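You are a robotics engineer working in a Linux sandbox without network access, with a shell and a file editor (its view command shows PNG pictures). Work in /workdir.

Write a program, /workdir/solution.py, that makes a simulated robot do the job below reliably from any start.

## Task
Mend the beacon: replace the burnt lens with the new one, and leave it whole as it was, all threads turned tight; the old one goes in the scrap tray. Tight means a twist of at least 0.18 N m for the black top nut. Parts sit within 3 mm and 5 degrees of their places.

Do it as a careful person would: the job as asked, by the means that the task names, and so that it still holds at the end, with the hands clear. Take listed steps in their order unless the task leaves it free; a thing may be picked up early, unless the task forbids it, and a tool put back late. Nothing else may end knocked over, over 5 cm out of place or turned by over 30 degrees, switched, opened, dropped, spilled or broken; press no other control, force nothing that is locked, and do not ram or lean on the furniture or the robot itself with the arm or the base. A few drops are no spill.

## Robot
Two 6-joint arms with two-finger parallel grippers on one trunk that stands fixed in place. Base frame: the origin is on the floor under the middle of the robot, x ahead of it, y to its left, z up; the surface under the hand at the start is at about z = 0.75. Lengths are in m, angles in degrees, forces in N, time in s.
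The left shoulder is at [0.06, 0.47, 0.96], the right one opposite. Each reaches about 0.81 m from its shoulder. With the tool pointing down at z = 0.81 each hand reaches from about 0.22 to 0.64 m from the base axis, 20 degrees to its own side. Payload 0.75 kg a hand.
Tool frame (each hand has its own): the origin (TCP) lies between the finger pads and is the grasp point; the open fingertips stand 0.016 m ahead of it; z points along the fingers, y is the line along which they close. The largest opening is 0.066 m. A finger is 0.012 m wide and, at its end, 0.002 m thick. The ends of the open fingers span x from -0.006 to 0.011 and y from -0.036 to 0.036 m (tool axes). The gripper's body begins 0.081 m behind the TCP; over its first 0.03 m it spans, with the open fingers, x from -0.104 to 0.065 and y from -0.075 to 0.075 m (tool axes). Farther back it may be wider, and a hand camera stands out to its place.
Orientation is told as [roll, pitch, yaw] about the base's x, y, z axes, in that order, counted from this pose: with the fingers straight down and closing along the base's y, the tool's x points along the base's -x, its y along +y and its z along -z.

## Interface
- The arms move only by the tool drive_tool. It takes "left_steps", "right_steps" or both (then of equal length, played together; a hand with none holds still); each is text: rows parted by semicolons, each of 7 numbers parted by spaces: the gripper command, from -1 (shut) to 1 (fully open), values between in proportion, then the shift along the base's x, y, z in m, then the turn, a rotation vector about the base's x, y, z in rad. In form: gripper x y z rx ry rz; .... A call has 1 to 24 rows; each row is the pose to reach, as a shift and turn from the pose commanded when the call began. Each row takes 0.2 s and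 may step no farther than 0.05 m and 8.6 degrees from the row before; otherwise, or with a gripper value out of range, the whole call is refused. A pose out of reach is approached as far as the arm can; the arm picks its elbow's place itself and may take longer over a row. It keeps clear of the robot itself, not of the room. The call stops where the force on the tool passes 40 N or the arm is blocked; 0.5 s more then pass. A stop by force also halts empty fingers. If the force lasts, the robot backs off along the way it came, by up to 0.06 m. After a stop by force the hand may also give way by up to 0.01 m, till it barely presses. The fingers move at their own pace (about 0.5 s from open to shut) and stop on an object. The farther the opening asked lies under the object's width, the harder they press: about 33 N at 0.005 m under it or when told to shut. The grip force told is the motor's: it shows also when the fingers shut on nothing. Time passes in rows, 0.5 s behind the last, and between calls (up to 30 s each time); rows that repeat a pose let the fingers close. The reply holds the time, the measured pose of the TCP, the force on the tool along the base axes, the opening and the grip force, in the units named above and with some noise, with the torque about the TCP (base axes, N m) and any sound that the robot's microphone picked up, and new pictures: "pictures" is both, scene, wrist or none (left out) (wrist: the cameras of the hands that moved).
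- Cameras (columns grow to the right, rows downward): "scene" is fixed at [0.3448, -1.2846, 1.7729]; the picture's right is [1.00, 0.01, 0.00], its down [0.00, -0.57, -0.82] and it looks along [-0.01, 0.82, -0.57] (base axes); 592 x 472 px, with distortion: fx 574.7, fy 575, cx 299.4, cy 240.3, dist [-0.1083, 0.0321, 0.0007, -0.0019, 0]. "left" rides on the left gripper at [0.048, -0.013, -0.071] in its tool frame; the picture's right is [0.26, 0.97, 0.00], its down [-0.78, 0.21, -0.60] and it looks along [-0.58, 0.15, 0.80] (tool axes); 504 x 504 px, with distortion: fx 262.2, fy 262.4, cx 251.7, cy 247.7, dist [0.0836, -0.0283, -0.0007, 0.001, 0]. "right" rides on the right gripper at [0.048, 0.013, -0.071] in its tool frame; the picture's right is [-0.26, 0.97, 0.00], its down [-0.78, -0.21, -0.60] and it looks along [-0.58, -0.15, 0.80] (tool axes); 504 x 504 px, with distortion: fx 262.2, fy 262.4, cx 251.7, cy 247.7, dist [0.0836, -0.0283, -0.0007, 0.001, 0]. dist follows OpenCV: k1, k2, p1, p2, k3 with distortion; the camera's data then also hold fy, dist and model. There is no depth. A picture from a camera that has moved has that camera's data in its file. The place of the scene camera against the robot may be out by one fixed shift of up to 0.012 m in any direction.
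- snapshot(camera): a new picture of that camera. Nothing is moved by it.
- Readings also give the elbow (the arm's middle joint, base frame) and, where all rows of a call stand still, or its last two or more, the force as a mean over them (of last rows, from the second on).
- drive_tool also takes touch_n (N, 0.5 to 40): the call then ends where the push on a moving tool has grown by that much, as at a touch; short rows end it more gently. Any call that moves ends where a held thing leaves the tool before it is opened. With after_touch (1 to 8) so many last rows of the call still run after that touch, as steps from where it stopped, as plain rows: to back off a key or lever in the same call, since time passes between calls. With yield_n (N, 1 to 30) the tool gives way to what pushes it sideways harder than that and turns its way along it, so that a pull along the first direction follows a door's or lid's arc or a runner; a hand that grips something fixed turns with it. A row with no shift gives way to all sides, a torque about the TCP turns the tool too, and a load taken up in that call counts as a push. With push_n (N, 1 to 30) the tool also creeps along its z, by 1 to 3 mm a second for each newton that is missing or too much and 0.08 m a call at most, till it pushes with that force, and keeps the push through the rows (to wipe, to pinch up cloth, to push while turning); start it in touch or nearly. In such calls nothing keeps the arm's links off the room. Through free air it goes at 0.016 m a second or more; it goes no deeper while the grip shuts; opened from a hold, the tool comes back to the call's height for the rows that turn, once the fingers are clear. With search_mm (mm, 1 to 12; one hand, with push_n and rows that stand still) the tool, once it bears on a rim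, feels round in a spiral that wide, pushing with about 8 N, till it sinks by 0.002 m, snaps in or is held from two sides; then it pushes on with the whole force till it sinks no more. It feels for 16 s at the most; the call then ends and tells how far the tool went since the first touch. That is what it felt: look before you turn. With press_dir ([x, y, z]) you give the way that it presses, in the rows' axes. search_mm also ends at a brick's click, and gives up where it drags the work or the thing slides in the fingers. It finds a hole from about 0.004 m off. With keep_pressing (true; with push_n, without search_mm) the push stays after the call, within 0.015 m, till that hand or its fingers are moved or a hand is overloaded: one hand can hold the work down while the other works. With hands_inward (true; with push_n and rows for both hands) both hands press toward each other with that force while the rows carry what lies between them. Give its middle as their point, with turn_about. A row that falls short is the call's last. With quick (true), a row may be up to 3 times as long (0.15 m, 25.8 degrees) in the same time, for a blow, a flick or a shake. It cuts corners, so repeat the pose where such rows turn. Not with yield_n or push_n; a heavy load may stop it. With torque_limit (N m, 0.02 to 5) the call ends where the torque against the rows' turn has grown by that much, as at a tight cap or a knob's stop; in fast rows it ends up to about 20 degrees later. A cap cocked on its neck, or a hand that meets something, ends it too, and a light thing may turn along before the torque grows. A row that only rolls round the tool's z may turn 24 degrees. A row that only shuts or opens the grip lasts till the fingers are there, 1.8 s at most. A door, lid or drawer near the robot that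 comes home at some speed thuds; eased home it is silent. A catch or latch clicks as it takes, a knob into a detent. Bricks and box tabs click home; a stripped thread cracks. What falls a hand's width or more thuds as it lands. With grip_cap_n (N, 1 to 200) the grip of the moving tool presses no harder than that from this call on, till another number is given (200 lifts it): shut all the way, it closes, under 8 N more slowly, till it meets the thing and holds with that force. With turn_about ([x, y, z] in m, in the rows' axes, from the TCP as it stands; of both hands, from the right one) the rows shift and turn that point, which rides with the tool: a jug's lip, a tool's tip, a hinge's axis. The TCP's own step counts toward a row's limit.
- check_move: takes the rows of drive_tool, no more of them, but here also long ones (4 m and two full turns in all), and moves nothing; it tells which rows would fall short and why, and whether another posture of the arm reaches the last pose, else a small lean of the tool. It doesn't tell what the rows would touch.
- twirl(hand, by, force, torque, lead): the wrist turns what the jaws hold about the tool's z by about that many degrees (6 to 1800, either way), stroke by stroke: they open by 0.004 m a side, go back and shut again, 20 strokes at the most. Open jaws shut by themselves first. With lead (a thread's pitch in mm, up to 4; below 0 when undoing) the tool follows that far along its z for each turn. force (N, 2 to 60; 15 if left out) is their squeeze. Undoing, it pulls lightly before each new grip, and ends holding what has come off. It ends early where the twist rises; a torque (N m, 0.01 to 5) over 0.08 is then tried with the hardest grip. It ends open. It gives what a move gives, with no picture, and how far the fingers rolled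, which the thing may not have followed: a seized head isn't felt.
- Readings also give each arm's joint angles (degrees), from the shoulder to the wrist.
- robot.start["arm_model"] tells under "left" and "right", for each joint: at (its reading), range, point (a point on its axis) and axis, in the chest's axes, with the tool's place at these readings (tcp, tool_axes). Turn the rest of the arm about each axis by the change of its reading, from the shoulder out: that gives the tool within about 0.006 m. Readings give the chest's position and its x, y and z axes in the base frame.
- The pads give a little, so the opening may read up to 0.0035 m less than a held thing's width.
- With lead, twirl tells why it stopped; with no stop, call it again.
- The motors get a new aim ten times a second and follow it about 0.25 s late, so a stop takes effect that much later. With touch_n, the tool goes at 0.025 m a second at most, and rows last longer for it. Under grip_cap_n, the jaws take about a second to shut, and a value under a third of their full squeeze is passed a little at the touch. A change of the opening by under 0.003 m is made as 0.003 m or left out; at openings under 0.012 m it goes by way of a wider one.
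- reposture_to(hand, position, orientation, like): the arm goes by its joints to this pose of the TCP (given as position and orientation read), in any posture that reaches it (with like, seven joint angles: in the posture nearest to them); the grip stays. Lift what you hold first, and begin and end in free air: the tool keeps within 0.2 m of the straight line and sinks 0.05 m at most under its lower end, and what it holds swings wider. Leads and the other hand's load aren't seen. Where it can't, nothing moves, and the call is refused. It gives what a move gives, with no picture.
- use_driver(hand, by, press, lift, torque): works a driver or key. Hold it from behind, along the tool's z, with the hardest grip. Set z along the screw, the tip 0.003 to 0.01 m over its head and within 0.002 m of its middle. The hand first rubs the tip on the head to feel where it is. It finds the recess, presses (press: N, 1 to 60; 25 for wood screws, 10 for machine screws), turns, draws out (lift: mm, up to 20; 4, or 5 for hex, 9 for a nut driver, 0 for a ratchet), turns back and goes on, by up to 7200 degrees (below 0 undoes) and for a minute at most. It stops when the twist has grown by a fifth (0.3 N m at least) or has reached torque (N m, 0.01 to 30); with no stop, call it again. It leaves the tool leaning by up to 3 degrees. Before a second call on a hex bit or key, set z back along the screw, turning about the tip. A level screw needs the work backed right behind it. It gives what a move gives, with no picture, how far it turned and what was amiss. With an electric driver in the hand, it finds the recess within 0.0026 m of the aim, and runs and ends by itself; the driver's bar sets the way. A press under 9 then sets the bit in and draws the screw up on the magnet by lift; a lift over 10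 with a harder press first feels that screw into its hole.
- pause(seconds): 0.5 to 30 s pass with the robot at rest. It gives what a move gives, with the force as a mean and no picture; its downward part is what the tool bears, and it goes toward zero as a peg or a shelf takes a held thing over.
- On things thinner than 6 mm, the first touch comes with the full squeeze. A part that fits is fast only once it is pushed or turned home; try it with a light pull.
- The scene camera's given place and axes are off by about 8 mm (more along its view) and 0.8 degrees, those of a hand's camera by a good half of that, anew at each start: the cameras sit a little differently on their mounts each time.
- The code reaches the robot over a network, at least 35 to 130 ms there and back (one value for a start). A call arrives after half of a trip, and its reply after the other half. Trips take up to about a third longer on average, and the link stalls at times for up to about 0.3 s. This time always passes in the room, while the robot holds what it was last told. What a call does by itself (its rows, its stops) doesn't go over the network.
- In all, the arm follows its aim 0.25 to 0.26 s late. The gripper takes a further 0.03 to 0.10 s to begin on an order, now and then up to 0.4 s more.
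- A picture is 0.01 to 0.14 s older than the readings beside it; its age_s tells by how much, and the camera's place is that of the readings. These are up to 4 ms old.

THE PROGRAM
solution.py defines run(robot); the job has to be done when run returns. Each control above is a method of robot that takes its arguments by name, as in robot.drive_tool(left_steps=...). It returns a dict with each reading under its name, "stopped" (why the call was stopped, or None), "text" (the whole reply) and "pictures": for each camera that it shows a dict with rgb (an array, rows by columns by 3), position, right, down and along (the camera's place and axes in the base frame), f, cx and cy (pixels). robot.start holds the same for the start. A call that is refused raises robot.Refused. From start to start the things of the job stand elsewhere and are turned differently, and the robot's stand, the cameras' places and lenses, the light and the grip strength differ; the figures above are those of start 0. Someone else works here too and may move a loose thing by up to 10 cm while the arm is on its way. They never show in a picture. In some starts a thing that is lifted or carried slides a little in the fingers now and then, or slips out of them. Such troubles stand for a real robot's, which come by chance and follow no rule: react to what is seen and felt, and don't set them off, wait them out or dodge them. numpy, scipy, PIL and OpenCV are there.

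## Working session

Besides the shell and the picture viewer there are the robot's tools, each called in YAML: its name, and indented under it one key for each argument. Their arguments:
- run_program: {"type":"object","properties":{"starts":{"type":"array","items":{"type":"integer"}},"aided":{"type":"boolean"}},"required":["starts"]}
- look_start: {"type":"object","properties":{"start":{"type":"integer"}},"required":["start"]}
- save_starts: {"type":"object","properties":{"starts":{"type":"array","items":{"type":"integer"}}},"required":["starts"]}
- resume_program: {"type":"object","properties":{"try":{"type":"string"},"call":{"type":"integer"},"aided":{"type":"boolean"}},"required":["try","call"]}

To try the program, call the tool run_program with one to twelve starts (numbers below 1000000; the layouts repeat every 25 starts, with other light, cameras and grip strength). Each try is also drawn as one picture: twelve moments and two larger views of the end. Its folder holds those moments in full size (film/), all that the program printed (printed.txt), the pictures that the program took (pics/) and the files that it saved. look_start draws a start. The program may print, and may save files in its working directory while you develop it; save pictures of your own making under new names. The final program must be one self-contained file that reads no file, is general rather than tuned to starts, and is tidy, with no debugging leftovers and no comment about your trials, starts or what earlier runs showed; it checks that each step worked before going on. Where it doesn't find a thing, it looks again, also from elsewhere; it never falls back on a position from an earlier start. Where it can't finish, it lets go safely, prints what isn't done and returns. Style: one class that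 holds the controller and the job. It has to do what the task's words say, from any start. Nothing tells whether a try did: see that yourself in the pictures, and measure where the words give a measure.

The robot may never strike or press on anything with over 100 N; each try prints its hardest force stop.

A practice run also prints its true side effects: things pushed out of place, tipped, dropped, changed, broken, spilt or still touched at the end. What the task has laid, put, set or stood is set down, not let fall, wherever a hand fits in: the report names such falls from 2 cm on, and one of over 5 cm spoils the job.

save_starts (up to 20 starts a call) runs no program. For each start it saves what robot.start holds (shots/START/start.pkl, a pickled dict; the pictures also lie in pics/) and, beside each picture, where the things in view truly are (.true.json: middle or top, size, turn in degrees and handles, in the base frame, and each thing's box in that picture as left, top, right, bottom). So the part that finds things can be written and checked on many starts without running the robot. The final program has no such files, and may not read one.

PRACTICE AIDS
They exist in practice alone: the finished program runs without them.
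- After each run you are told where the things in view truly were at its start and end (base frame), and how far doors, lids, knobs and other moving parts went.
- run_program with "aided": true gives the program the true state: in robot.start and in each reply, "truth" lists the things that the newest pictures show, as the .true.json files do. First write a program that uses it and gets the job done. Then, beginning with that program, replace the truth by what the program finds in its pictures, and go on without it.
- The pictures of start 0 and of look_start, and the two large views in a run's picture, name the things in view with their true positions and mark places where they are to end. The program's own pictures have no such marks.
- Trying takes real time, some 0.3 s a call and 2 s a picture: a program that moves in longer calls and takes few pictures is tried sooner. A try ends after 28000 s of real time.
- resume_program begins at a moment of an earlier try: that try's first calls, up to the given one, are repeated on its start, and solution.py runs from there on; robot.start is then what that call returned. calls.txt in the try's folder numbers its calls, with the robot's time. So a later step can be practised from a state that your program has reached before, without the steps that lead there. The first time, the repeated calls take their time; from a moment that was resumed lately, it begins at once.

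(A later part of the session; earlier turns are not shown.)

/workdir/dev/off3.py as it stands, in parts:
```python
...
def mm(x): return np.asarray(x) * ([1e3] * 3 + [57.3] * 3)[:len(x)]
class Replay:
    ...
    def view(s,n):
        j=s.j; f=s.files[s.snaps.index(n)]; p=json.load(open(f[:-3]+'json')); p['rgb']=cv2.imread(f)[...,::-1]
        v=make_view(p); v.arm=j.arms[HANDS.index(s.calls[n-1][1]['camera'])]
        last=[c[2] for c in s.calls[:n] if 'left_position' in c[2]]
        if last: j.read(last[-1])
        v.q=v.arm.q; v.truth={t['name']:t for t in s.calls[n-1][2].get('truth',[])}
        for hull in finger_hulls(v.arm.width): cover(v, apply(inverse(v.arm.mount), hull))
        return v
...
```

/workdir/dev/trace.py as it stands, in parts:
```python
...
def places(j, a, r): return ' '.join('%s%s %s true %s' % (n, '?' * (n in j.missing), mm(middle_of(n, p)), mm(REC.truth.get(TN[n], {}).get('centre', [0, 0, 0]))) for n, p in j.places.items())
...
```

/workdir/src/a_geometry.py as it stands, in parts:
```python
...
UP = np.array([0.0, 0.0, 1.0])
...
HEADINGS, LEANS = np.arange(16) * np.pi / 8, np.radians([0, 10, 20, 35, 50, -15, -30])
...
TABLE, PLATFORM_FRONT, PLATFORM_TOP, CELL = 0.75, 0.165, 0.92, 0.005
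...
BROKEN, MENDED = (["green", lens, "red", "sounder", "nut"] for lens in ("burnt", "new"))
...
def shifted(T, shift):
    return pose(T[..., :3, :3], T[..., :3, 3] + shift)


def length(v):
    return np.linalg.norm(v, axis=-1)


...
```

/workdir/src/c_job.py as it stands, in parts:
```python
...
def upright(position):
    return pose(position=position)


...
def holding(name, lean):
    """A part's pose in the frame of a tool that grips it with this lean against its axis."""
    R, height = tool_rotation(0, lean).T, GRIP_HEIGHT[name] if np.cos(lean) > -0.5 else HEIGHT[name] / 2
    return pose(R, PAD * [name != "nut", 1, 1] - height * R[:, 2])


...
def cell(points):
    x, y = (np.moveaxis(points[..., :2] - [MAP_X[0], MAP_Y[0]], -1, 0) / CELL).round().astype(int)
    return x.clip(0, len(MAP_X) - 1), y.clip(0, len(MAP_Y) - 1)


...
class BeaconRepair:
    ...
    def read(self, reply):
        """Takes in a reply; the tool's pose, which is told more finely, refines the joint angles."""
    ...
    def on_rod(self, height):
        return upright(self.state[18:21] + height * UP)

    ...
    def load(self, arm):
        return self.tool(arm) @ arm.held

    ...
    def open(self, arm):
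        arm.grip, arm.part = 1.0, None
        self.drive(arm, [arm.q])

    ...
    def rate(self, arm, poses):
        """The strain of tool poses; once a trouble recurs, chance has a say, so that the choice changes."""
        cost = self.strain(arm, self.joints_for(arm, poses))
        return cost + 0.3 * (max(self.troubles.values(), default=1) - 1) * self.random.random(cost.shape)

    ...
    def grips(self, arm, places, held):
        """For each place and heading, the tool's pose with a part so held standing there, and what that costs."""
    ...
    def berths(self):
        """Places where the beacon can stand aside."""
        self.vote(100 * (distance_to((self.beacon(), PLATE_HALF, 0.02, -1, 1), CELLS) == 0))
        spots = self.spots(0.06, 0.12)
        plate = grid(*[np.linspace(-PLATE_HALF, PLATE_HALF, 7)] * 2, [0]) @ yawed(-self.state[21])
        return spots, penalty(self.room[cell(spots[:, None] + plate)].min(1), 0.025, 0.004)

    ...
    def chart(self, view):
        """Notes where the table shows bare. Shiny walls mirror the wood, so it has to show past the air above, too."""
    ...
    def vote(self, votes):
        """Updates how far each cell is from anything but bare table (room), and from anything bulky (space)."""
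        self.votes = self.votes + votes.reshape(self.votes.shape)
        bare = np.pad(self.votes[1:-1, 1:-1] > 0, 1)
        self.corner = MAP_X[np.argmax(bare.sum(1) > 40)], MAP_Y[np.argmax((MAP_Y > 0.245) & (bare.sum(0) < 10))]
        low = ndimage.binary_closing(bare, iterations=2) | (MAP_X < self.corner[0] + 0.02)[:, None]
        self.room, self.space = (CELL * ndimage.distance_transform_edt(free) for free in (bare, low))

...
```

run_program:
  starts: [202,209,210]
  aided: true

```text
start 202: the program ran to its end; ended at 723 s after 465 calls; force stops 0; side effects: none; picture: runs/028_start202/film.png
truly, at the start (base frame, m): beacon base middle [0.29, 0.099, 0.833], turned -65.0 degrees; green lens middle [0.29, 0.099, 0.802], turned -65.0 degrees; new lens middle [0.271, 0.286, 0.766], turned -74.0 degrees; red lens middle [0.29, 0.099, 0.866], turned -65.0 degrees; white sounder middle [0.29, 0.099, 0.894], turned -65.0 degrees; black top nut middle [0.29, 0.099, 0.917], turned -65.0 degrees; burnt lens middle [0.29, 0.099, 0.834], turned -65.0 degrees; col scrap top [0.257, -0.097, 0.754], turned -90.0 degrees; scrap tray middle [0.257, -0.097, 0.764], turned -90.0 degrees; case screw middle [0.472, 0.323, 0.768], turned 10.0 degrees; steel parts dish middle [0.49, 0.335, 0.771], turned -90.0 degrees; case screw middle [0.5, 0.355, 0.768], turned -70.0 degrees; case screw middle [0.51, 0.317, 0.768], turned 125.0 degrees; hard drive middle [0.492, -0.035, 0.76], turned -88.0 degrees; hard drive middle [0.493, -0.166, 0.76], turned -91.0 degrees; paper ball middle [0.588, 0.412, 0.768]
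truly, at the end (base frame, m): beacon base middle [0.285, 0.104, 0.833], turned -72.0 degrees; green lens middle [0.286, 0.103, 0.802], turned -72.0 degrees; new lens middle [0.286, 0.103, 0.834], turned -104.0 degrees; red lens middle [0.286, 0.104, 0.866], turned -67.0 degrees; white sounder middle [0.286, 0.104, 0.894], turned -72.0 degrees; black top nut middle [0.285, 0.104, 0.917], turned 176.0 degrees; burnt lens middle [0.259, -0.096, 0.77], turned -91.0 degrees; col scrap top [0.257, -0.097, 0.754], turned -90.0 degrees; scrap tray middle [0.257, -0.097, 0.764], turned -90.0 degrees; cross screwdriver middle [0.435, -0.455, 0.765], turned -86.0 degrees; hard drive middle [0.492, -0.295, 0.76], turned -89.0 degrees; steel parts dish middle [0.49, 0.335, 0.771], turned -90.0 degrees; case screw middle [0.5, 0.355, 0.768], turned -70.0 degrees; case screw middle [0.51, 0.317, 0.768], turned 125.0 degrees
truly, parts that move: cable tester power switch slides from 0 (shut) to 12 (open) mm: 0 at the start, 0 to 0 on the way, 0 at the end; dock clone button slides from 0 (shut) to 2 (open) mm: -0 at the start, -0 to -0 on the way, -0 at the end
Trouble: row 1 steps farther than a row can; nothing moved.
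Trouble: the burnt lens slipped out of the fingers.
The beacon is mended.

start 209: the program ran to its end; ended at 686 s after 429 calls; force stops 0; side effects: none; picture: runs/028_start209/film.png
truly, at the start (base frame, m): beacon base middle [0.289, 0.106, 0.833], turned -80.0 degrees; green lens middle [0.289, 0.106, 0.802], turned -80.0 degrees; new lens middle [0.33, 0.205, 0.766], turned -85.0 degrees; red lens middle [0.289, 0.106, 0.866], turned -80.0 degrees; white sounder middle [0.289, 0.106, 0.894], turned -80.0 degrees; black top nut middle [0.289, 0.106, 0.917], turned -80.0 degrees; burnt lens middle [0.289, 0.106, 0.834], turned -80.0 degrees; col scrap top [0.355, -0.117, 0.754], turned -83.0 degrees; scrap tray middle [0.355, -0.117, 0.764], turned -83.0 degrees; hard drive middle [0.542, -0.035, 0.76], turned -88.0 degrees; hard drive middle [0.543, -0.166, 0.76], turned -91.0 degrees; case screw middle [0.522, 0.323, 0.768], turned 10.0 degrees; patch lead middle [0.552, 0.159, 0.753]; right patch plug middle [0.618, 0.06, 0.757], turned -90.0 degrees; steel parts dish middle [0.54, 0.335, 0.771], turned -90.0 degrees; left patch plug middle [0.618, 0.16, 0.757], turned -90.0 degrees
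truly, at the end (base frame, m): beacon base middle [0.287, 0.105, 0.833], turned -83.0 degrees; green lens middle [0.287, 0.105, 0.802], turned -83.0 degrees; new lens middle [0.288, 0.105, 0.834], turned 154.0 degrees; red lens middle [0.287, 0.106, 0.866], turned -83.0 degrees; white sounder middle [0.287, 0.106, 0.894], turned -83.0 degrees; black top nut middle [0.287, 0.105, 0.917], turned 122.0 degrees; burnt lens middle [0.357, -0.117, 0.77], turned -56.0 degrees; col scrap top [0.355, -0.117, 0.754], turned -83.0 degrees; scrap tray middle [0.355, -0.117, 0.764], turned -83.0 degrees; cross screwdriver middle [0.485, -0.455, 0.765], turned -86.0 degrees; hard drive middle [0.542, -0.295, 0.76], turned -89.0 degrees
truly, parts that move: cable tester power switch slides from 0 (shut) to 12 (open) mm: 0 at the start, 0 to 0 on the way, 0 at the end; dock clone button slides from 0 (shut) to 2 (open) mm: -0 at the start, -0 to -0 on the way, -0 at the end; dock test button slides from 0 (shut) to 2 (open) mm: -0 at the start, -0 to -0 on the way, -0 at the end; label print button slides from 0 (shut) to 2 (open) mm: -0 at the start, -0 to -0 on the way, -0 at the end
Trouble: the new lens isn't where it was.
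The beacon is mended.

start 210: the program ran to its end; ended at 981 s after 568 calls; force stops 0; side effects: none; picture: runs/028_start210/film.png
truly, at the start (base frame, m): beacon base middle [0.348, 0.157, 0.863], turned -137.0 degrees; green lens middle [0.348, 0.157, 0.832], turned -137.0 degrees; new lens middle [0.351, 0.169, 0.766], turned -104.0 degrees; red lens middle [0.348, 0.157, 0.896], turned -137.0 degrees; white sounder middle [0.348, 0.156, 0.924], turned -137.0 degrees; black top nut middle [0.348, 0.156, 0.947], turned -137.0 degrees; burnt lens middle [0.348, 0.157, 0.864], turned -137.0 degrees; col scrap top [0.357, -0.109, 0.754], turned 78.0 degrees; scrap tray middle [0.357, -0.109, 0.764], turned 78.0 degrees; case screw middle [0.522, 0.223, 0.768], turned 10.0 degrees; case screw middle [0.55, 0.255, 0.768], turned -70.0 degrees; steel parts dish middle [0.54, 0.235, 0.771], turned -90.0 degrees; case screw middle [0.56, 0.217, 0.768], turned 125.0 degrees; patch lead middle [0.552, 0.059, 0.753]; paper ball middle [0.638, 0.312, 0.768]; hard drive middle [0.542, -0.135, 0.76], turned -88.0 degrees
truly, at the end (base frame, m): beacon base middle [0.354, 0.159, 0.833], turned -143.0 degrees; green lens middle [0.353, 0.159, 0.802], turned -143.0 degrees; new lens middle [0.354, 0.158, 0.834], turned -153.0 degrees; red lens middle [0.354, 0.158, 0.866], turned 150.0 degrees; white sounder middle [0.354, 0.158, 0.894], turned -144.0 degrees; black top nut middle [0.354, 0.159, 0.917], turned 80.0 degrees; burnt lens middle [0.358, -0.107, 0.77], turned 175.0 degrees; col scrap top [0.357, -0.109, 0.754], turned 78.0 degrees; scrap tray middle [0.357, -0.109, 0.764], turned 78.0 degrees; case screw middle [0.522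, 0.223, 0.768], turned 10.0 degrees
truly, parts that move: cable tester power switch slides from 0 (shut) to 12 (open) mm: 0 at the start, 0 to 0 on the way, 0 at the end; label print button slides from 0 (shut) to 2 (open) mm: -0 at the start, -0 to -0 on the way, -0 at the end; cable test button slides from 0 (shut) to 2 (open) mm: -0 at the start, -0 to -0 on the way, -0 at the end
Trouble: the beacon met something.
Trouble: the red lens isn't where it was.
The beacon is mended.
```

```bash
cd /workdir && grep -n -B3 -A32 REFUSED runs/028_start202/dev.txt | cut -c1-1400 | head -60; echo ------; grep -n -B14 -A8 "met something" runs/028_start210/dev.txt | cut -c1-260 | head -60
```

```text
1-   0     0  survey()
2:   9    12   REFUSED row 1 steps farther than a row can; nothing moved {'left_steps': '1.000000 0.197806 -0.005659 -0.087134 0.065787 -0.194068 -0.842022;1.000000 0.191970 -0.013593 -0.074410 0.061080 -0.217505 -0.881912;1.000000 0.181937 -0.018388 -0.066560 0.060342 -0.223734 -0.918311;1.000000 0.170643 -0.022372 -0.058090 0.058473 -0.228793 -0.949220;1.000000 0.158041 -0.025238 -0.049044 0.055305 -0.232507 -0.974022;1.000000 0.144111 -0.026671 -0.039488 0.050693 -0.234672 -0.992127;1.000000 0.128867 -0.026348 -0.029520 0.044521 -0.235047 -1.002969;1.000000 0.112357 -0.023941 -0.019264 0.036731 -0.233349 -1.006010;1.000000 0.093530 -0.015447 -0.015266 0.030077 -  | previous: 0 -0.026692 -0.412008;1.000000 0.046285 -0.083412 -0.032082 -0.046830 -0.033439 -0.467192;1.000000 0.053709 -0.093406 -0.036280 -0.051953 -0.040994 -0.522807;1.000000 0.061486 -0.105254 -0.035576 -0.070582 -0.056912 -0.577988;1.000000 0.068813 -0.115139 -0.039617 -0.073648 -0.066328 -0.632592;1.000000 0.075932 -0.124747 -0.043541 -0.075781 -0.075925 -0.685779;1.000000 0.082761 -0.133965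 -0.047303 -0.076998 -0.085481 -0.736924;1.000000 0.089218 -0.142683 -0.050858 -0.077364 -0.094773 -0.785395'}) t: 12.2
3-left_position: [0.0306, 0.394, 1.1561]
4-left_orientation: [0.2, 1.0, 0.5]
5-left_contact_force: [1.1, 0.0, -2.3]
6-left_torque: [-0.03, 0.01, -0.08]
7-left_width: 0.0661
8-left_finger_force: 0.1
9-left_joint angles: [108.5, -47.2, 0.0, 107.6, 1.2, 119.5, 109.6]
10-left_elbow: [0.1168, 0.6409, 1.2069]
11-left hand out of reach, approached as far as the arm can: row 2 (row 2: the arm would meet the robot's body; short by 0.007 m and 0.0 degrees)
12-right_position: [0.2485, -0.0457, 1.0456]
13-right_orientation: [-1.2, 0.5, 0.4]
14-right_contact_force: [1.7, 3.7, 1.2]
15-right_torque: [-0.03, 0.05, 0.06]
16-right_width: 0.0661
17-right_finger_force: 0.0
18-right_joint angles: [66.0, 22.6, 0.0, 61.4, 0.0, 97.3, 65.6]
19-right_elbow: [0.1288, -0.3141, 1.2143]
20-left joints allow a turn about the tool's z of: [170.0, -60.0]
21-chest position: [0.0001, -0.0001, 0.9599]
22-chest axes: [[1.0, 0.0, 0.0], [0.0, 1.0, 0.0], [0.0, 0.0, 1.0]]
23-   9    12   !!! travel Refused('row 1 steps farther than a row can; nothing moved') Traceback (most recent call last):
24-  File "solution.py", line 1575, in g
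25-    try: r = f(j, *a, **k)
26-             ~^^^^^^^^^^^^
27-  File "solution.py", line 831, in travel
28-    require(not self.drive(arm, np.vstack(legs or [end])), "the hand met something on its way")
29-                ~~~~~~~~~~^^^^^^^^^^^^^^^^^^^^^^^^^^^^^^^
30-  File "solution.py", line 693, in drive
31-    stopped = self.read(self.robot.drive_tool(**{f"{arm.hand}_steps": rows}, **options))["stopped"]
32-                        ~~~~~~~~~~~~~~~~~~~~~^^^^^^^^^^^^^^^^^^^^^^^^^^^^^^^^^^^^^^^^^^
33-  File "solution.py", line 1528, in f
34-    try: o = getattr(s.r, name)(**k)
------
137- 102   234    learn(pic102, ) -> True B [407.2  54.1 749.8] yaw 43.4 true [407.0  53.0 750.0] -137.0 tilt 0
138- 103   235   travel(left, [409  53 940] h-45 l0) -> None miss [-0.0 -0.4  3.1 -0.1 -0.1 -0.2]
139- 104   238   reach(left, [409  53 900] h-45 l0, 0.0080, touch_n=15) -> None miss [-0.6  0.2 -0.3  0.0 -0.1 -0.1]
140- 110   243   aim(left, [2.0 0.0 9.0], [407.2  54.1 890.8]) -> None tcp-B [  0.9  -0.3 144.1] w 65.6 Fz 0.1 M 0.05
141- 111   244   shut(left, beacon, 200) -> True tcp-B [  0.9  -0.7 144.0] w 49.3 Fz 1.1 M 0.05
142- 113   250      > {} stops so far: 1 stopped in row 12 (left hand): the arm was blocked (hand on something outside); the commanded pose is now the measured one
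143- 114   251      > {'hand': 'left'} stops so far: 1
144- 115   253      > {'touch_n': 4} stops so far: 1 stopped in row 3 (left hand): the force on the tool changed by as much as was asked; the commanded pose now lies on the row's line, as far along as the tool got
145- 116   254      > {'hand': 'left'} stops so far: 1
146- 116   254   rise(left, -0.0070, 0.0030, touch_n=4) -> stopped in row 3 (left hand): the force on the tool changed by as much as was asked; the commanded pose now lies on the row's line, as far along as the tool got tcp-B [-10.5  12.0 144.8] w 49.3 Fz -15.
147- 116   254   lower(left, 0.7500) -> 0.0007 tcp-B [-10.5  12.0 144.8] w 49.3 Fz -15.6 M 0.02 foot-B [-13.7  15.0   0.9] tilt [ 0.9 -0.9]
148- 117   254      > {'hand': 'left'} stops so far: 1
149- 118   255      > {} stops so far: 1
150- 119   257      > {} stops so far: 1
151: 119   257   !!! carry_beacon RuntimeError('the beacon met something') 
152- 119   257  recover()
153- 120   258      > {'hand': 'left'} stops so far: 1
154- 121   259      > {'hand': 'right'} stops so far: 1
155- 121   259  find_beacon()
156- 122   265      > {} stops so far: 1
157- 122   265   travel(left, [ 336  161 1030] h-50 l14) -> None miss [-1.0 -0.3 -2.4  0.4  0.3 -0.0]
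158- 123   265   . pic 123 beacon score 0.96 share 1.00 like 0.97 moved [ 0.2 -7.6 -0.0 -0.4 -0.0 -0.8]
159- 123   265   . pic 123 detect beacon merit 0.92 score 0.95 [398.6  63.9 800.7] tilt 0
--
948- 563   971   travel(left, [292 245 981] h-47 l26) -> None miss [-0.5  1.0 -3.9  0.6  0.6  0.3]
949- 564   971   . pic 564 beacon score 0.98 share 0.99 like 0.84 moved [ 0.9 -2.1  2.6 -0.4  0.0 -0.1]
950- 564   971   learn(pic564, ) -> True B [354.9 158.7 750.1] yaw 37.3 true [354.0 159.0 750.0] -143.0 tilt 0
951- 564   971   . pic 564 nut score 0.75 share 1.00 like 0.92 moved [-6.6  7.5  7.7 -1.0 -2.4  0.2]
952- 564   971   is_on_rod(pic564, nut, 0.0050) -> True 
953- 565   974      > {} stops so far: 1
954- 565   974   travel(left, [ 210  330 1070] h-57 l6) -> None miss [-0.1 -0.3 -0.9  0.2  0.6 -0.1]
955- 566   978      > {} stops so far: 1
956- 566   978   travel(right, [ 324 -170  916] h51 l14) -> None miss [-0.8 -1.2 -0.3  0.3  0.2 -0.1]
957- 567   978   . pic 567 tray score 1.00 share 0.95 like 0.83 moved [-0.7 -2.0 -1.4 -1.6 -1.1 -0.0]
958- 567   978   . pic 567 burnt score 1.00 share 1.00 like 0.97 moved [ 2.0 -2.1  1.9 -0.9 -0.7 -0.2]
959- 567   978  leave()
960- 568   981      > {} stops so far: 1
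961- 568   981   travel(right, [ 210 -330 1070] h57 l6) -> None miss [ 1.3 -1.1 -2.5 -0.6  0.5  0.1]
962: 568   981  END mishaps {'the beacon met something': 1, "the red lens isn't where it was": 1} corner [205.0 355.0] [] cpu 58
```

```bash
cd /workdir && python3 - <<'E'
import pickle
C=pickle.load(open('runs/028_start202/calls.pkl','rb'))
for i,(n,k,o) in enumerate(C[:22]):
    ex=[l for l in o['text'].split('\n') if 'reach' in l or 'stop' in l and 'so far' not in l]
    print(i+1,n,[a for a in k][:1],len(str(k.get('left_steps',k.get('right_steps',''))).split(';')),o.get('t'),o.get('stopped'),o.get('left_position'),o.get('left_joint angles'),o.get('right_position'),ex)
print(C[7][2].keys())
E
grep -l "out of reach" runs/02[4568]_*/dev.txt; python3 - <<'E'
import pickle,glob
for f in sorted(glob.glob('/workdir/runs/02[4568]_*/calls.pkl')):
    C=pickle.load(open(f,'rb'))
    for i,(n,k,o) in enumerate(C):
        ex=[l for l in o['text'].split('\n') if 'out of reach' in l or 'short' in l]
        if ex: print(f[14:26],i+1,o.get('stopped'),ex[0][:200], o['left_position'],o['right_position'])
E
```

```text
1 snapshot ['camera'] 1 None None None None None []
2 reposture_to ['hand'] 1 1.1 None [0.3415, 0.3616, 1.0548] [21.1, -10.1, 0.0, 102.2, 0.0, 89.1, 21.0] [0.2848, -0.0447, 1.046] []
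3 drive_tool ['left_steps'] 6 3.0 None [0.2492, 0.3625, 1.0555] [29.5, -26.2, 0.0, 116.3, 0.1, 90.9, 29.6] [0.2848, -0.0448, 1.0459] []
4 snapshot ['camera'] 1 None None None None None []
5 reposture_to ['hand'] 1 4.1 None [0.249, 0.3626, 1.0553] [29.5, -26.3, 0.0, 116.3, 0.1, 90.9, 29.6] [0.2848, -0.0448, 1.0459] []
6 drive_tool ['right_steps'] 3 5.3 None [0.2488, 0.3626, 1.0552] [29.5, -26.3, 0.0, 116.3, 0.1, 90.9, 29.7] [0.2493, -0.0447, 1.0451] []
7 drive_tool ['left_steps'] 24 11.2 None [0.0349, 0.3934, 1.1539] [105.5, -47.6, 0.0, 108.2, 1.2, 119.3, 106.4] [0.2486, -0.0457, 1.0455] []
8 drive_tool ['left_steps'] 24 12.2 None [0.0306, 0.394, 1.1561] [108.5, -47.2, 0.0, 107.6, 1.2, 119.5, 109.6] [0.2485, -0.0457, 1.0456] ["left hand out of reach, approached as far as the arm can: row 2 (row 2: the arm would meet the robot's body; short by 0.007 m and 0.0 degrees)"]
9 reposture_to ['hand'] 1 13.2 None [0.0308, 0.3943, 1.1565] [108.5, -47.3, 0.0, 107.5, 1.2, 119.6, 109.6] [0.2484, -0.0458, 1.0456] []
10 reposture_to ['hand'] 1 14.1 None [0.0308, 0.3943, 1.1565] [108.5, -47.3, 0.0, 107.5, 1.2, 119.6, 109.6] [0.2484, -0.0458, 1.0457] []
11 snapshot ['camera'] 1 None None None None None []
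12 reposture_to ['hand'] 1 15.2 None [0.0308, 0.3943, 1.1566] [108.5, -47.3, 0.0, 107.5, 1.2, 119.6, 109.6] [0.2484, -0.0459, 1.0458] []
13 drive_tool ['left_steps'] 1 16.0 None [0.0308, 0.3943, 1.1566] [108.5, -47.3, 0.0, 107.5, 1.2, 119.6, 109.6] [0.2484, -0.0459, 1.0458] []
14 snapshot ['camera'] 1 None None None None None []
15 reposture_to ['hand'] 1 17.2 None [0.0307, 0.3943, 1.1567] [108.5, -47.3, 0.0, 107.5, 1.2, 119.6, 109.6] [0.2484, -0.0459, 1.0459] []
16 drive_tool ['right_steps'] 1 18.0 None [0.0307, 0.3943, 1.1567] [108.5, -47.4, 0.0, 107.5, 1.2, 119.6, 109.6] [0.2484, -0.0459, 1.0459] []
17 drive_tool ['left_steps'] 24 23.5 None [0.1823, 0.3405, 1.0851] [44.4, -37.3, 0.0, 117.8, 2.0, 94.7, -3.7] [0.2484, -0.0461, 1.0461] []
18 drive_tool ['left_steps'] 8 25.7 None [0.2098, 0.3308, 1.0689] [41.3, -33.1, 0.0, 118.5, 1.6, 89.1, -16.0] [0.2484, -0.0461, 1.0462] []
19 drive_tool ['right_steps'] 24 31.2 None [0.2097, 0.3312, 1.0682] [41.2, -33.0, 0.0, 118.6, 1.6, 89.1, -16.0] [0.2097, -0.3242, 1.0712] []
20 drive_tool ['right_steps'] 2 32.3 None [0.2096, 0.3312, 1.0681] [41.2, -33.0, 0.0, 118.6, 1.6, 89.1, -16.0] [0.2098, -0.3312, 1.0707] []
21 snapshot ['camera'] 1 None None None None None []
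22 drive_tool ['left_steps'] 24 38.0 None [0.2943, 0.1247, 1.0788] [55.8, 11.6, 0.0, 71.3, 0.1, 96.8, 48.3] [0.2095, -0.3319, 1.0697] []
dict_keys(['stopped', 'text', 't', 'left_position', 'left_orientation', 'left_contact_force', 'left_torque', 'left_width', 'left_finger_force', 'left_joint angles', 'left_elbow', 'left hand out of reach, approached as far as the arm can', 'right_position', 'right_orientation', 'right_contact_force', 'right_torque', 'right_width', 'right_finger_force', 'right_joint angles', 'right_elbow', "left joints allow a turn about the tool's z of", 'chest position', 'chest axes', 'truth'])
runs/028_start202/dev.txt
028_start202 8 None left hand out of reach, approached as far as the arm can: row 2 (row 2: the arm would meet the robot's body; short by 0.007 m and 0.0 degrees) [0.0306, 0.394, 1.1561] [0.2485, -0.0457, 1.0456]
```

```bash
cd /workdir && cat dev/off3.py; sed -n 1,75p runs/028_start210/dev.txt | grep -v "stops so far: 0$" | cut -c1-200; grep -h -A6 "carry_beacon(" runs/02[456]_*/dev.txt | grep -E "carry_beacon|face_beacon" | cut -c1-120; grep -c "beacon met" runs/02[456]_*/dev.txt | grep -v ":0"
```

```text
import sys,pickle,os,glob,json
exec(''.join(open('/workdir/src/'+f).read() for f in ('a_geometry.py','b_vision.py','c_job.py')))
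np.set_printoptions(suppress=True, precision=2, linewidth=200)
def mm(x): return np.asarray(x) * ([1e3] * 3 + [57.3] * 3)[:len(x)]
class Replay:
    "views of an earlier dev run, with the final calibration"
    def __init__(s,run):
        s.dir=glob.glob(f'/workdir/runs/{run}')[0]; s.calls=pickle.load(open(s.dir+'/calls.pkl','rb'))
        s.j=BeaconRepair.__new__(BeaconRepair); s.j.__dict__.update(pickle.load(open(s.dir+'/job.pkl','rb')))
        s.snaps=[i+1 for i,c in enumerate(s.calls) if c[0]=='snapshot']
        s.files=sorted(f for f in glob.glob(s.dir+'/pics/*.png') if not os.path.basename(f).startswith('000'))
    def view(s,n):
        j=s.j; f=s.files[s.snaps.index(n)]; p=json.load(open(f[:-3]+'json')); p['rgb']=cv2.imread(f)[...,::-1]
        v=make_view(p); v.arm=j.arms[HANDS.index(s.calls[n-1][1]['camera'])]
        last=[c[2] for c in s.calls[:n] if 'left_position' in c[2]]
        if last: j.read(last[-1])
        v.q=v.arm.q; v.truth={t['name']:t for t in s.calls[n-1][2].get('truth',[])}
        for hull in finger_hulls(v.arm.width): cover(v, apply(inverse(v.arm.mount), hull))
        return v
def chroma(v):
    image=v.image; r, g, b = np.moveaxis(image, -1, 0)
    warm = (r > 1.3 * b) & (r < 2.6 * b) & (g > 1.1 * b) & (r > 1.05 * g) & (r < 1.7 * g) & (g > 50)
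    wood = np.median(image[warm], 0); r, g, b = np.moveaxis(np.log((image + 6) / (wood + 6)), -1, 0)
    return np.stack([r - g, g - b, (r + g + b) / 3],-1)
def overlay(view, fits, name='/workdir/v/m.jpg', k=2):
    im = cv2.resize((255 * (view.image.clip(0, 255) / 255.) ** .75).astype(np.uint8), None, fx=k, fy=k, interpolation=cv2.INTER_CUBIC)
    for f in fits:
        if f is None or not hasattr(f, 'edges'): continue
        for a, g in zip(to_pixels(view, apply(f.T, f.edges[:, :3])), f.good):
            cv2.circle(im, tuple(np.round((a + .5) * k - .5).astype(int)), 1, (0, 255, 255) if g else (255, 0, 255), -1)
    cv2.imwrite(name, im[..., ::-1])
   0     0  survey()
   9    20   travel(left, [ 210  330 1070] h-57 l6) -> None miss [ 1.3 -0.5 -0.2  0.1 -0.1  0.0]
  11    27   travel(right, [ 210 -330 1070] h57 l6) -> None miss [ 1.1  0.9 -0.0 -0.2  0.0 -0.2]
  14    34   travel(left, [ 300  120 1080] h-6 l0) -> None miss [-0.2  0.1 -0.5 -0.1 -0.1 -0.1]
  18    41   travel(left, [ 210  330 1070] h-57 l6) -> None miss [-0.4  0.4 -0.1  0.1  0.2  0.2]
  19    46   travel(right, [ 300 -120 1080] h6 l0) -> None miss [-0.2  0.8 -0.2  0.0  0.1 -0.1]
  20    46   find_beacon([..])
  20    46    . pic 20 beacon score 0.04 share 0.59 like 0.05 moved [-3.8  0.5 28.2 -0.8 -3.7 -0.4]
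  20    46    . pic 16 beacon score 0.34 share 1.00 like 0.04 moved [-43.2 -35.9  18.8   2.3   6.7  -1.6]
  20    46    . pic 16 detect beacon merit 0.89 score 0.94 [334.7 170.5 819.1] tilt 2
  20    46    learn(pic16, ) -> True B [328.5 178.8 774.3] yaw 43.9 true [348.0 157.0 780.0] -137.0 tilt 0
  21    53    travel(right, [294  61 972] h68 l34) -> None miss [ 0.1  0.5  1.1  0.1 -0.4  0.2]
  22    53    . pic 22 beacon score 0.25 share 1.00 like 0.56 moved [  8.7  -2.1 -12.0  -1.4   0.8   0.2]
  22    53    . pic 22 detect beacon merit 0.92 score 0.95 [342.6 163.1 829.0] tilt 1
  22    53    learn(pic22, ) -> True B [341.8 163.7 776.6] yaw 43.4 true [348.0 157.0 780.0] -137.0 tilt 0
  23    57    travel(right, [271  80 986] h43 l29) -> None miss [-0.8 -0.8 -1.1 -0.2  0.1 -0.3]
  24    57    . pic 24 beacon score 0.93 share 1.00 like 0.97 moved [-0.1 -2.2 -0.4 -0.2  0.0 -0.1]
  24    57    . pic 24 detect beacon merit 0.90 score 0.93 [343.2 162.2 826.2] tilt 0
  24    57    learn(pic24, ) -> True B [341.5 163.4 774.2] yaw 43.5 true [348.0 157.0 780.0] -137.0 tilt 0
  25    62    travel(right, [353  61 989] h89 l26) -> None miss [ 0.6 -1.3 -1.2 -0.1  0.3 -0.2]
  26    62    . pic 26 beacon score 0.91 share 1.00 like 0.97 moved [-1.1  2.4 -2.7 -0.1  0.5  0.2]
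  26    62    . pic 26 detect beacon merit 0.88 score 0.91 [339.3 164.8 821.5] tilt 0
  26    62    learn(pic26, ) -> True B [341.0 165.0 773.7] yaw 43.7 true [348.0 157.0 780.0] -137.0 tilt 0
  27    68    travel(right, [ 210 -330 1070] h57 l6) -> None miss [ 0.0  1.1 -2.3 -0.4  0.6 -0.0]
  28    73    travel(left, [240 241 967] h-30 l34) -> None miss [-0.5  1.1 -1.5  0.3 -0.0 -0.1]
  29    73    . pic 29 beacon score 0.39 share 1.00 like 0.71 moved [-3.6 -0.4 14.7 -3.4 -1.0 -4.8]
  29    73    . pic 29 detect beacon merit 0.91 score 0.94 [350.0 153.4 830.1] tilt 2
  29    73    learn(pic29, ) -> True B [347.6 159.6 774.9] yaw 43.5 true [348.0 157.0 780.0] -137.0 tilt 0
  30    78    travel(left, [ 299  180 1014] h-7 l6) -> None miss [ 0.7  0.4 -0.5  0.0  0.2  0.3]
  31    78    . pic 31 beacon score 0.94 share 1.00 like 0.96 moved [-0.5 -0.3  0.6  0.0 -0.2  0.2]
  31    78    . pic 31 detect beacon merit 0.91 score 0.95 [347.3 159.0 825.6] tilt 0
  31    78    learn(pic31, ) -> True B [348.1 158.7 774.9] yaw 43.5 true [348.0 157.0 780.0] -137.0 tilt 0
  33    88    travel(left, [251 311 996] h-53 l37) -> None miss [-1.3  0.2 -1.2  0.2  0.2  0.0]
  34    88    . pic 34 beacon score 0.94 share 1.00 like 0.86 moved [ 2.5 -4.5  2.1 -0.5 -0.1  0.5]
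  34    88    . pic 34 detect beacon merit 0.81 score 0.94 [352.6 157.5 827.1] tilt 1
  34    88    learn(pic34, ) -> True B [349.8 157.9 775.2] yaw 43.9 true [348.0 157.0 780.0] -137.0 tilt 0
  34    88   . pic 1 detect dish merit 0.78 score 0.88 [534.6 237.8 776.9] tilt 1
  34    88   . pic 15 detect dish merit 0.70 score 0.98 [538.8 239.9 768.8] tilt 1
  34    88   . pic 22 detect dish merit 0.57 score 0.66 [542.4 235.7 772.5] tilt 0
  34    88   . pic 26 detect dish merit 0.71 score 0.85 [540.8 233.7 772.7] tilt 0
  34    88   . pic 29 detect dish merit 0.76 score 0.92 [542.3 241.9 766.7] tilt 1
  34    88   . pic 31 detect dish merit 0.77 score 0.95 [536.6 240.2 771.0] tilt 0
  34    88   . pic 34 detect dish merit 0.77 score 0.85 [539.5 240.2 770.4] tilt 1
  34    88   . pic 4 detect tray merit 0.86 score 1.00 [ 359.9 -114.0  758.1] tilt 2
  34    88   . pic 12 detect tray merit 0.97 score 1.00 [ 364.8 -122.7  751.5] tilt 0
  34    88   . pic 15 detect tray merit 0.84 score 1.00 [ 359.4 -112.0  751.2] tilt 1
  34    88   . pic 16 detect tray merit 0.91 score 1.00 [ 362.6 -104.2  758.4] tilt 1
  34    88   . pic 20 detect tray merit 0.87 score 1.00 [ 359.0 -110.8  757.8] tilt 1
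  34    88   . pic 29 detect tray merit 0.92 score 0.97 [ 360.2 -101.8  762.9] tilt 3
  34    88  survey ends -> None new? [400.0   0.0 766.0] true [351.0 169.0 766.0] tray? [ 357.3 -110.8  764.0] true [ 357.0 -109.0  764.0]
  34    88  carry_beacon([], [])
  34    88   face_beacon(left, [351 156 930] h-45 l0)
  35   101    travel(left, [ 350  157 1005] h-45 l0) -> None miss [-0.1 -0.9 -0.0  0.0 -0.1  0.0]
  36   101    . pic 36 beacon score 0.98 share 1.00 like 0.60 moved [-1.0  3.5 -0.3  0.2 -0.2 -0.2]
  36   101    learn(pic36, ) -> True B [348.4 157.6 779.9] yaw 43.6 true [348.0 157.0 780.0] -137.0 tilt 0
  37   102   travel(left, [350 156 970] h-45 l0) -> None miss [-1.2  0.5 -0.4  0.1  0.1 -0.2]
  38   104   reach(left, [350 156 930] h-45 l0, 0.0080, touch_n=15) -> None miss [ 0.6 -0.2  0.4  0.0  0.2  0.2]
  39   105   aim(left, [2.0 0.0 9.0], [348.4 157.6 920.9]) -> None tcp-B [  1.2  -1.2 147.3] w 65.9 Fz 0.7 M -0.01
  40   107   shut(left, beacon, 200) -> True tcp-B [  1.2  -1.9 147.2] w 49.0 Fz 5.5 M 0.04
  44   120      > {'touch_n': 4} stopped in row 2 (left hand): the force on the tool changed by as much as was asked; the commanded pose now lies on the row's line, as far along as the tool got
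  45   121   rise(left, -0.0657, 0.0030, touch_n=4) -> stopped in row 2 (left hand): the force on the tool changed by as much as was asked; the commanded pose now lies on the row's line, as far along 
  46   122      > {'touch_n': 4} stopped in row 2 (left hand): the force on the tool changed by as much as was asked; the commanded pose now lies on the row's line, as far along as the tool got
  47   123   rise(left, -0.0533, 0.0030, touch_n=4) -> stopped in row 2 (left hand): the force on the tool changed by as much as was asked; the commanded pose now lies on the row's line, as far along 
  48   125      > {'touch_n': 8} stopped in row 6 (left hand): the force on the tool changed by as much as was asked; the commanded pose now lies on the row's line, as far along as the tool got
  49   126   rise(left, -0.0440, 0.0030, touch_n=8) -> stopped in row 6 (left hand): the force on the tool changed by as much as was asked; the commanded pose now lies on the row's line, as far along 
  50   130      > {'touch_n': 8} stopped in row 15 (left hand): the force on the tool changed by as much as was asked; the commanded pose now lies on the row's line, as far along as the tool got
  51   130   rise(left, -0.0321, 0.0030, touch_n=8) -> stopped in row 15 (left hand): the force on the tool changed by as much as was asked; the commanded pose now lies on the row's line, as far along
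  51   130   lower(left, 0.7500) -> 0.0017 tcp-B [  62.5 -108.4  118.7] w 49.0 Fz -13.3 M 0.00 foot-B [  56.9 -100.3  -28.1] tilt [ 1.7 -2.5]
  54   134  find_beacon()
  56   142   travel(left, [ 347  149 1030] h-50 l14) -> None miss [-1.4 -0.8 -0.2  0.1  0.2 -0.1]
  57   142   . pic 57 beacon score 0.93 share 1.00 like 0.89 moved [-0.4 -6.4 -2.5 -0.4 -0.0  0.1]
  57   142   . pic 57 detect beacon merit 0.83 score 0.93 [409.2  52.8 799.5] tilt 0
  57   142   learn(pic57, ) -> True B [408.9  53.1 748.2] yaw 43.6 true [407.0  53.0 750.0] -137.0 tilt 0
  58   144   travel(left, [357 138 964] h-50 l23) -> None miss [-0.2  1.3 -2.0  0.4  0.3  0.0]
  59   144   . pic 59 beacon score 0.92 share 1.00 like 0.97 moved [ 1.0  0.7  0.8 -0.2  0.0  0.1]
  31    71  carry_beacon([], [])
  31    71   face_beacon(left, [355  35 930] h-45 l0)
  33    80  carry_beacon([], [])
  33    80   face_beacon(left, [351 156 930] h-45 l0)
  95   196  carry_beacon([], [])
  95   196   face_beacon(left, [407  51 900] h-45 l0)
  37    97  carry_beacon([], [])
  37    97   face_beacon(left, [391 180 930] h-45 l0)
 104   231  carry_beacon([], [])
 104   231   face_beacon(left, [292 247 900] h-45 l0)
  31    72  carry_beacon([], [])
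  31    72   face_beacon(right, [354  35 930] h68 l20)
  62   146  carry_beacon([], [])
  62   146   face_beacon(right, [354  34 930] h68 l20)
 132   275  carry_beacon([], [])
 132   275   face_beacon(right, [471 -49 900] h45 l20)
  30    70  carry_beacon([], [])
  30    70   face_beacon(left, [355  34 930] h-45 l0)
  93   205  carry_beacon([], [])
  93   205   face_beacon(left, [452 109 900] h-45 l0)
  33    84  carry_beacon([], [])
  33    84   face_beacon(left, [350 156 930] h-45 l0)
 141   350  carry_beacon([], [])
 141   350   face_beacon(left, [359 196 900] h-90 l0)
 173   414  carry_beacon([], [])
 173   414   face_beacon(left, [349 170 900] h-90 l0)
runs/025_start1/dev.txt:1
```

```bash
cd /workdir && cat > /tmp/b1.py <<'E'
exec(open('/workdir/dev/off3.py').read())
ims=[]
for run,last,B in [(a.split(':')[0],int(a.split(':')[1]),eval(a.split(':')[2])) for a in sys.argv[1:]]:
    R=Replay(run); j=R.j; j.state[18:]=B[0]/1e3,B[1]/1e3,.78,np.radians(B[2]); j.stack=list(BROKEN); j.home=j.state[18:20].copy(); j.troubles=Counter()
    j.places={'tray':j.places['tray'],'new':upright([*j.home,TABLE])}; j.missing={'new','tray'}
    j.votes=j.votes*0; j.vote(j.votes)
    for n in R.snaps:
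        if n<=last: j.chart(R.view(n))
    targets,costs=j.berths(); origin=j.state[18:21]
    im=np.dstack([(j.votes>0)*120+40]*3).astype(np.uint8); 
    for t in targets: im[cell(t)]=(0,0,255)
    ims.append(cv2.resize(im[::-1,::-1],None,fx=3,fy=3,interpolation=0))
    print(run,'corner',j.corner)
    for arm in j.arms:
        best=np.full(len(targets),1e9)
        for lean in LEANS[:3]:
            T,cost=j.grips(arm,j.on_rod(0)[None],holding('beacon',lean)); ways=(targets-origin)[:,None]
            cost=cost+j.rate(arm,shifted(T,ways))+j.rate(arm,shifted(T,ways+.06*UP))+6*lean
            best=np.minimum(best,cost.min(1))
        here,there=(length((p-arm.shoulder)[...,:2]) for p in (origin,targets))
        print(arm.hand,'here %.3f'%here)
        for t,c,b,th in zip(targets,costs,best,there):
            if b<100 and length(t-origin)<.25: print('   ',mm(t)[:2],'room %.1f strain %.1f there %.3f way %.3f'%(c,b,th,length((t-origin)[:2])))
cv2.imwrite('/workdir/v/b.png',np.vstack(ims))
E
python3 /tmp/b1.py "028_start210:34:(348,157,43.6)"
```

```text
028_start210 corner (np.float64(0.20500000000000004), np.float64(0.35500000000000076))
left here 0.425
    [270.  30.] room 101.4 strain 0.9 there 0.488 way 0.149
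    [270.  50.] room 101.4 strain 0.9 there 0.470 way 0.132
    [270. 250.] room 101.4 strain 0.9 there 0.304 way 0.121
    [270. 270.] room 101.4 strain 0.9 there 0.290 way 0.137
    [290.  30.] room 0.9 strain 0.9 there 0.497 way 0.140
    [290.  50.] room 0.5 strain 0.9 there 0.479 way 0.122
    [350.  30.] room 101.4 strain 0.9 there 0.527 way 0.127
    [370.  30.] room 101.4 strain 1.1 there 0.538 way 0.129
    [390.  30.] room 101.4 strain 1.8 there 0.550 way 0.134
    [390. 270.] room 101.4 strain 0.9 there 0.386 way 0.121
    [410.  10.] room 101.4 strain 2.4 there 0.578 way 0.160
    [410.  30.] room 0.9 strain 2.1 there 0.562 way 0.141
    [410.  50.] room 0.3 strain 1.5 there 0.547 way 0.124
    [410. 270.] room 101.4 strain 0.9 there 0.403 way 0.129
    [430.  10.] room 101.4 strain 3.4 there 0.590 way 0.168
    [430.  30.] room 0.9 strain 2.3 there 0.575 way 0.151
    [430.  50.] room 0.7 strain 2.1 there 0.560 way 0.135
right here 0.690
```

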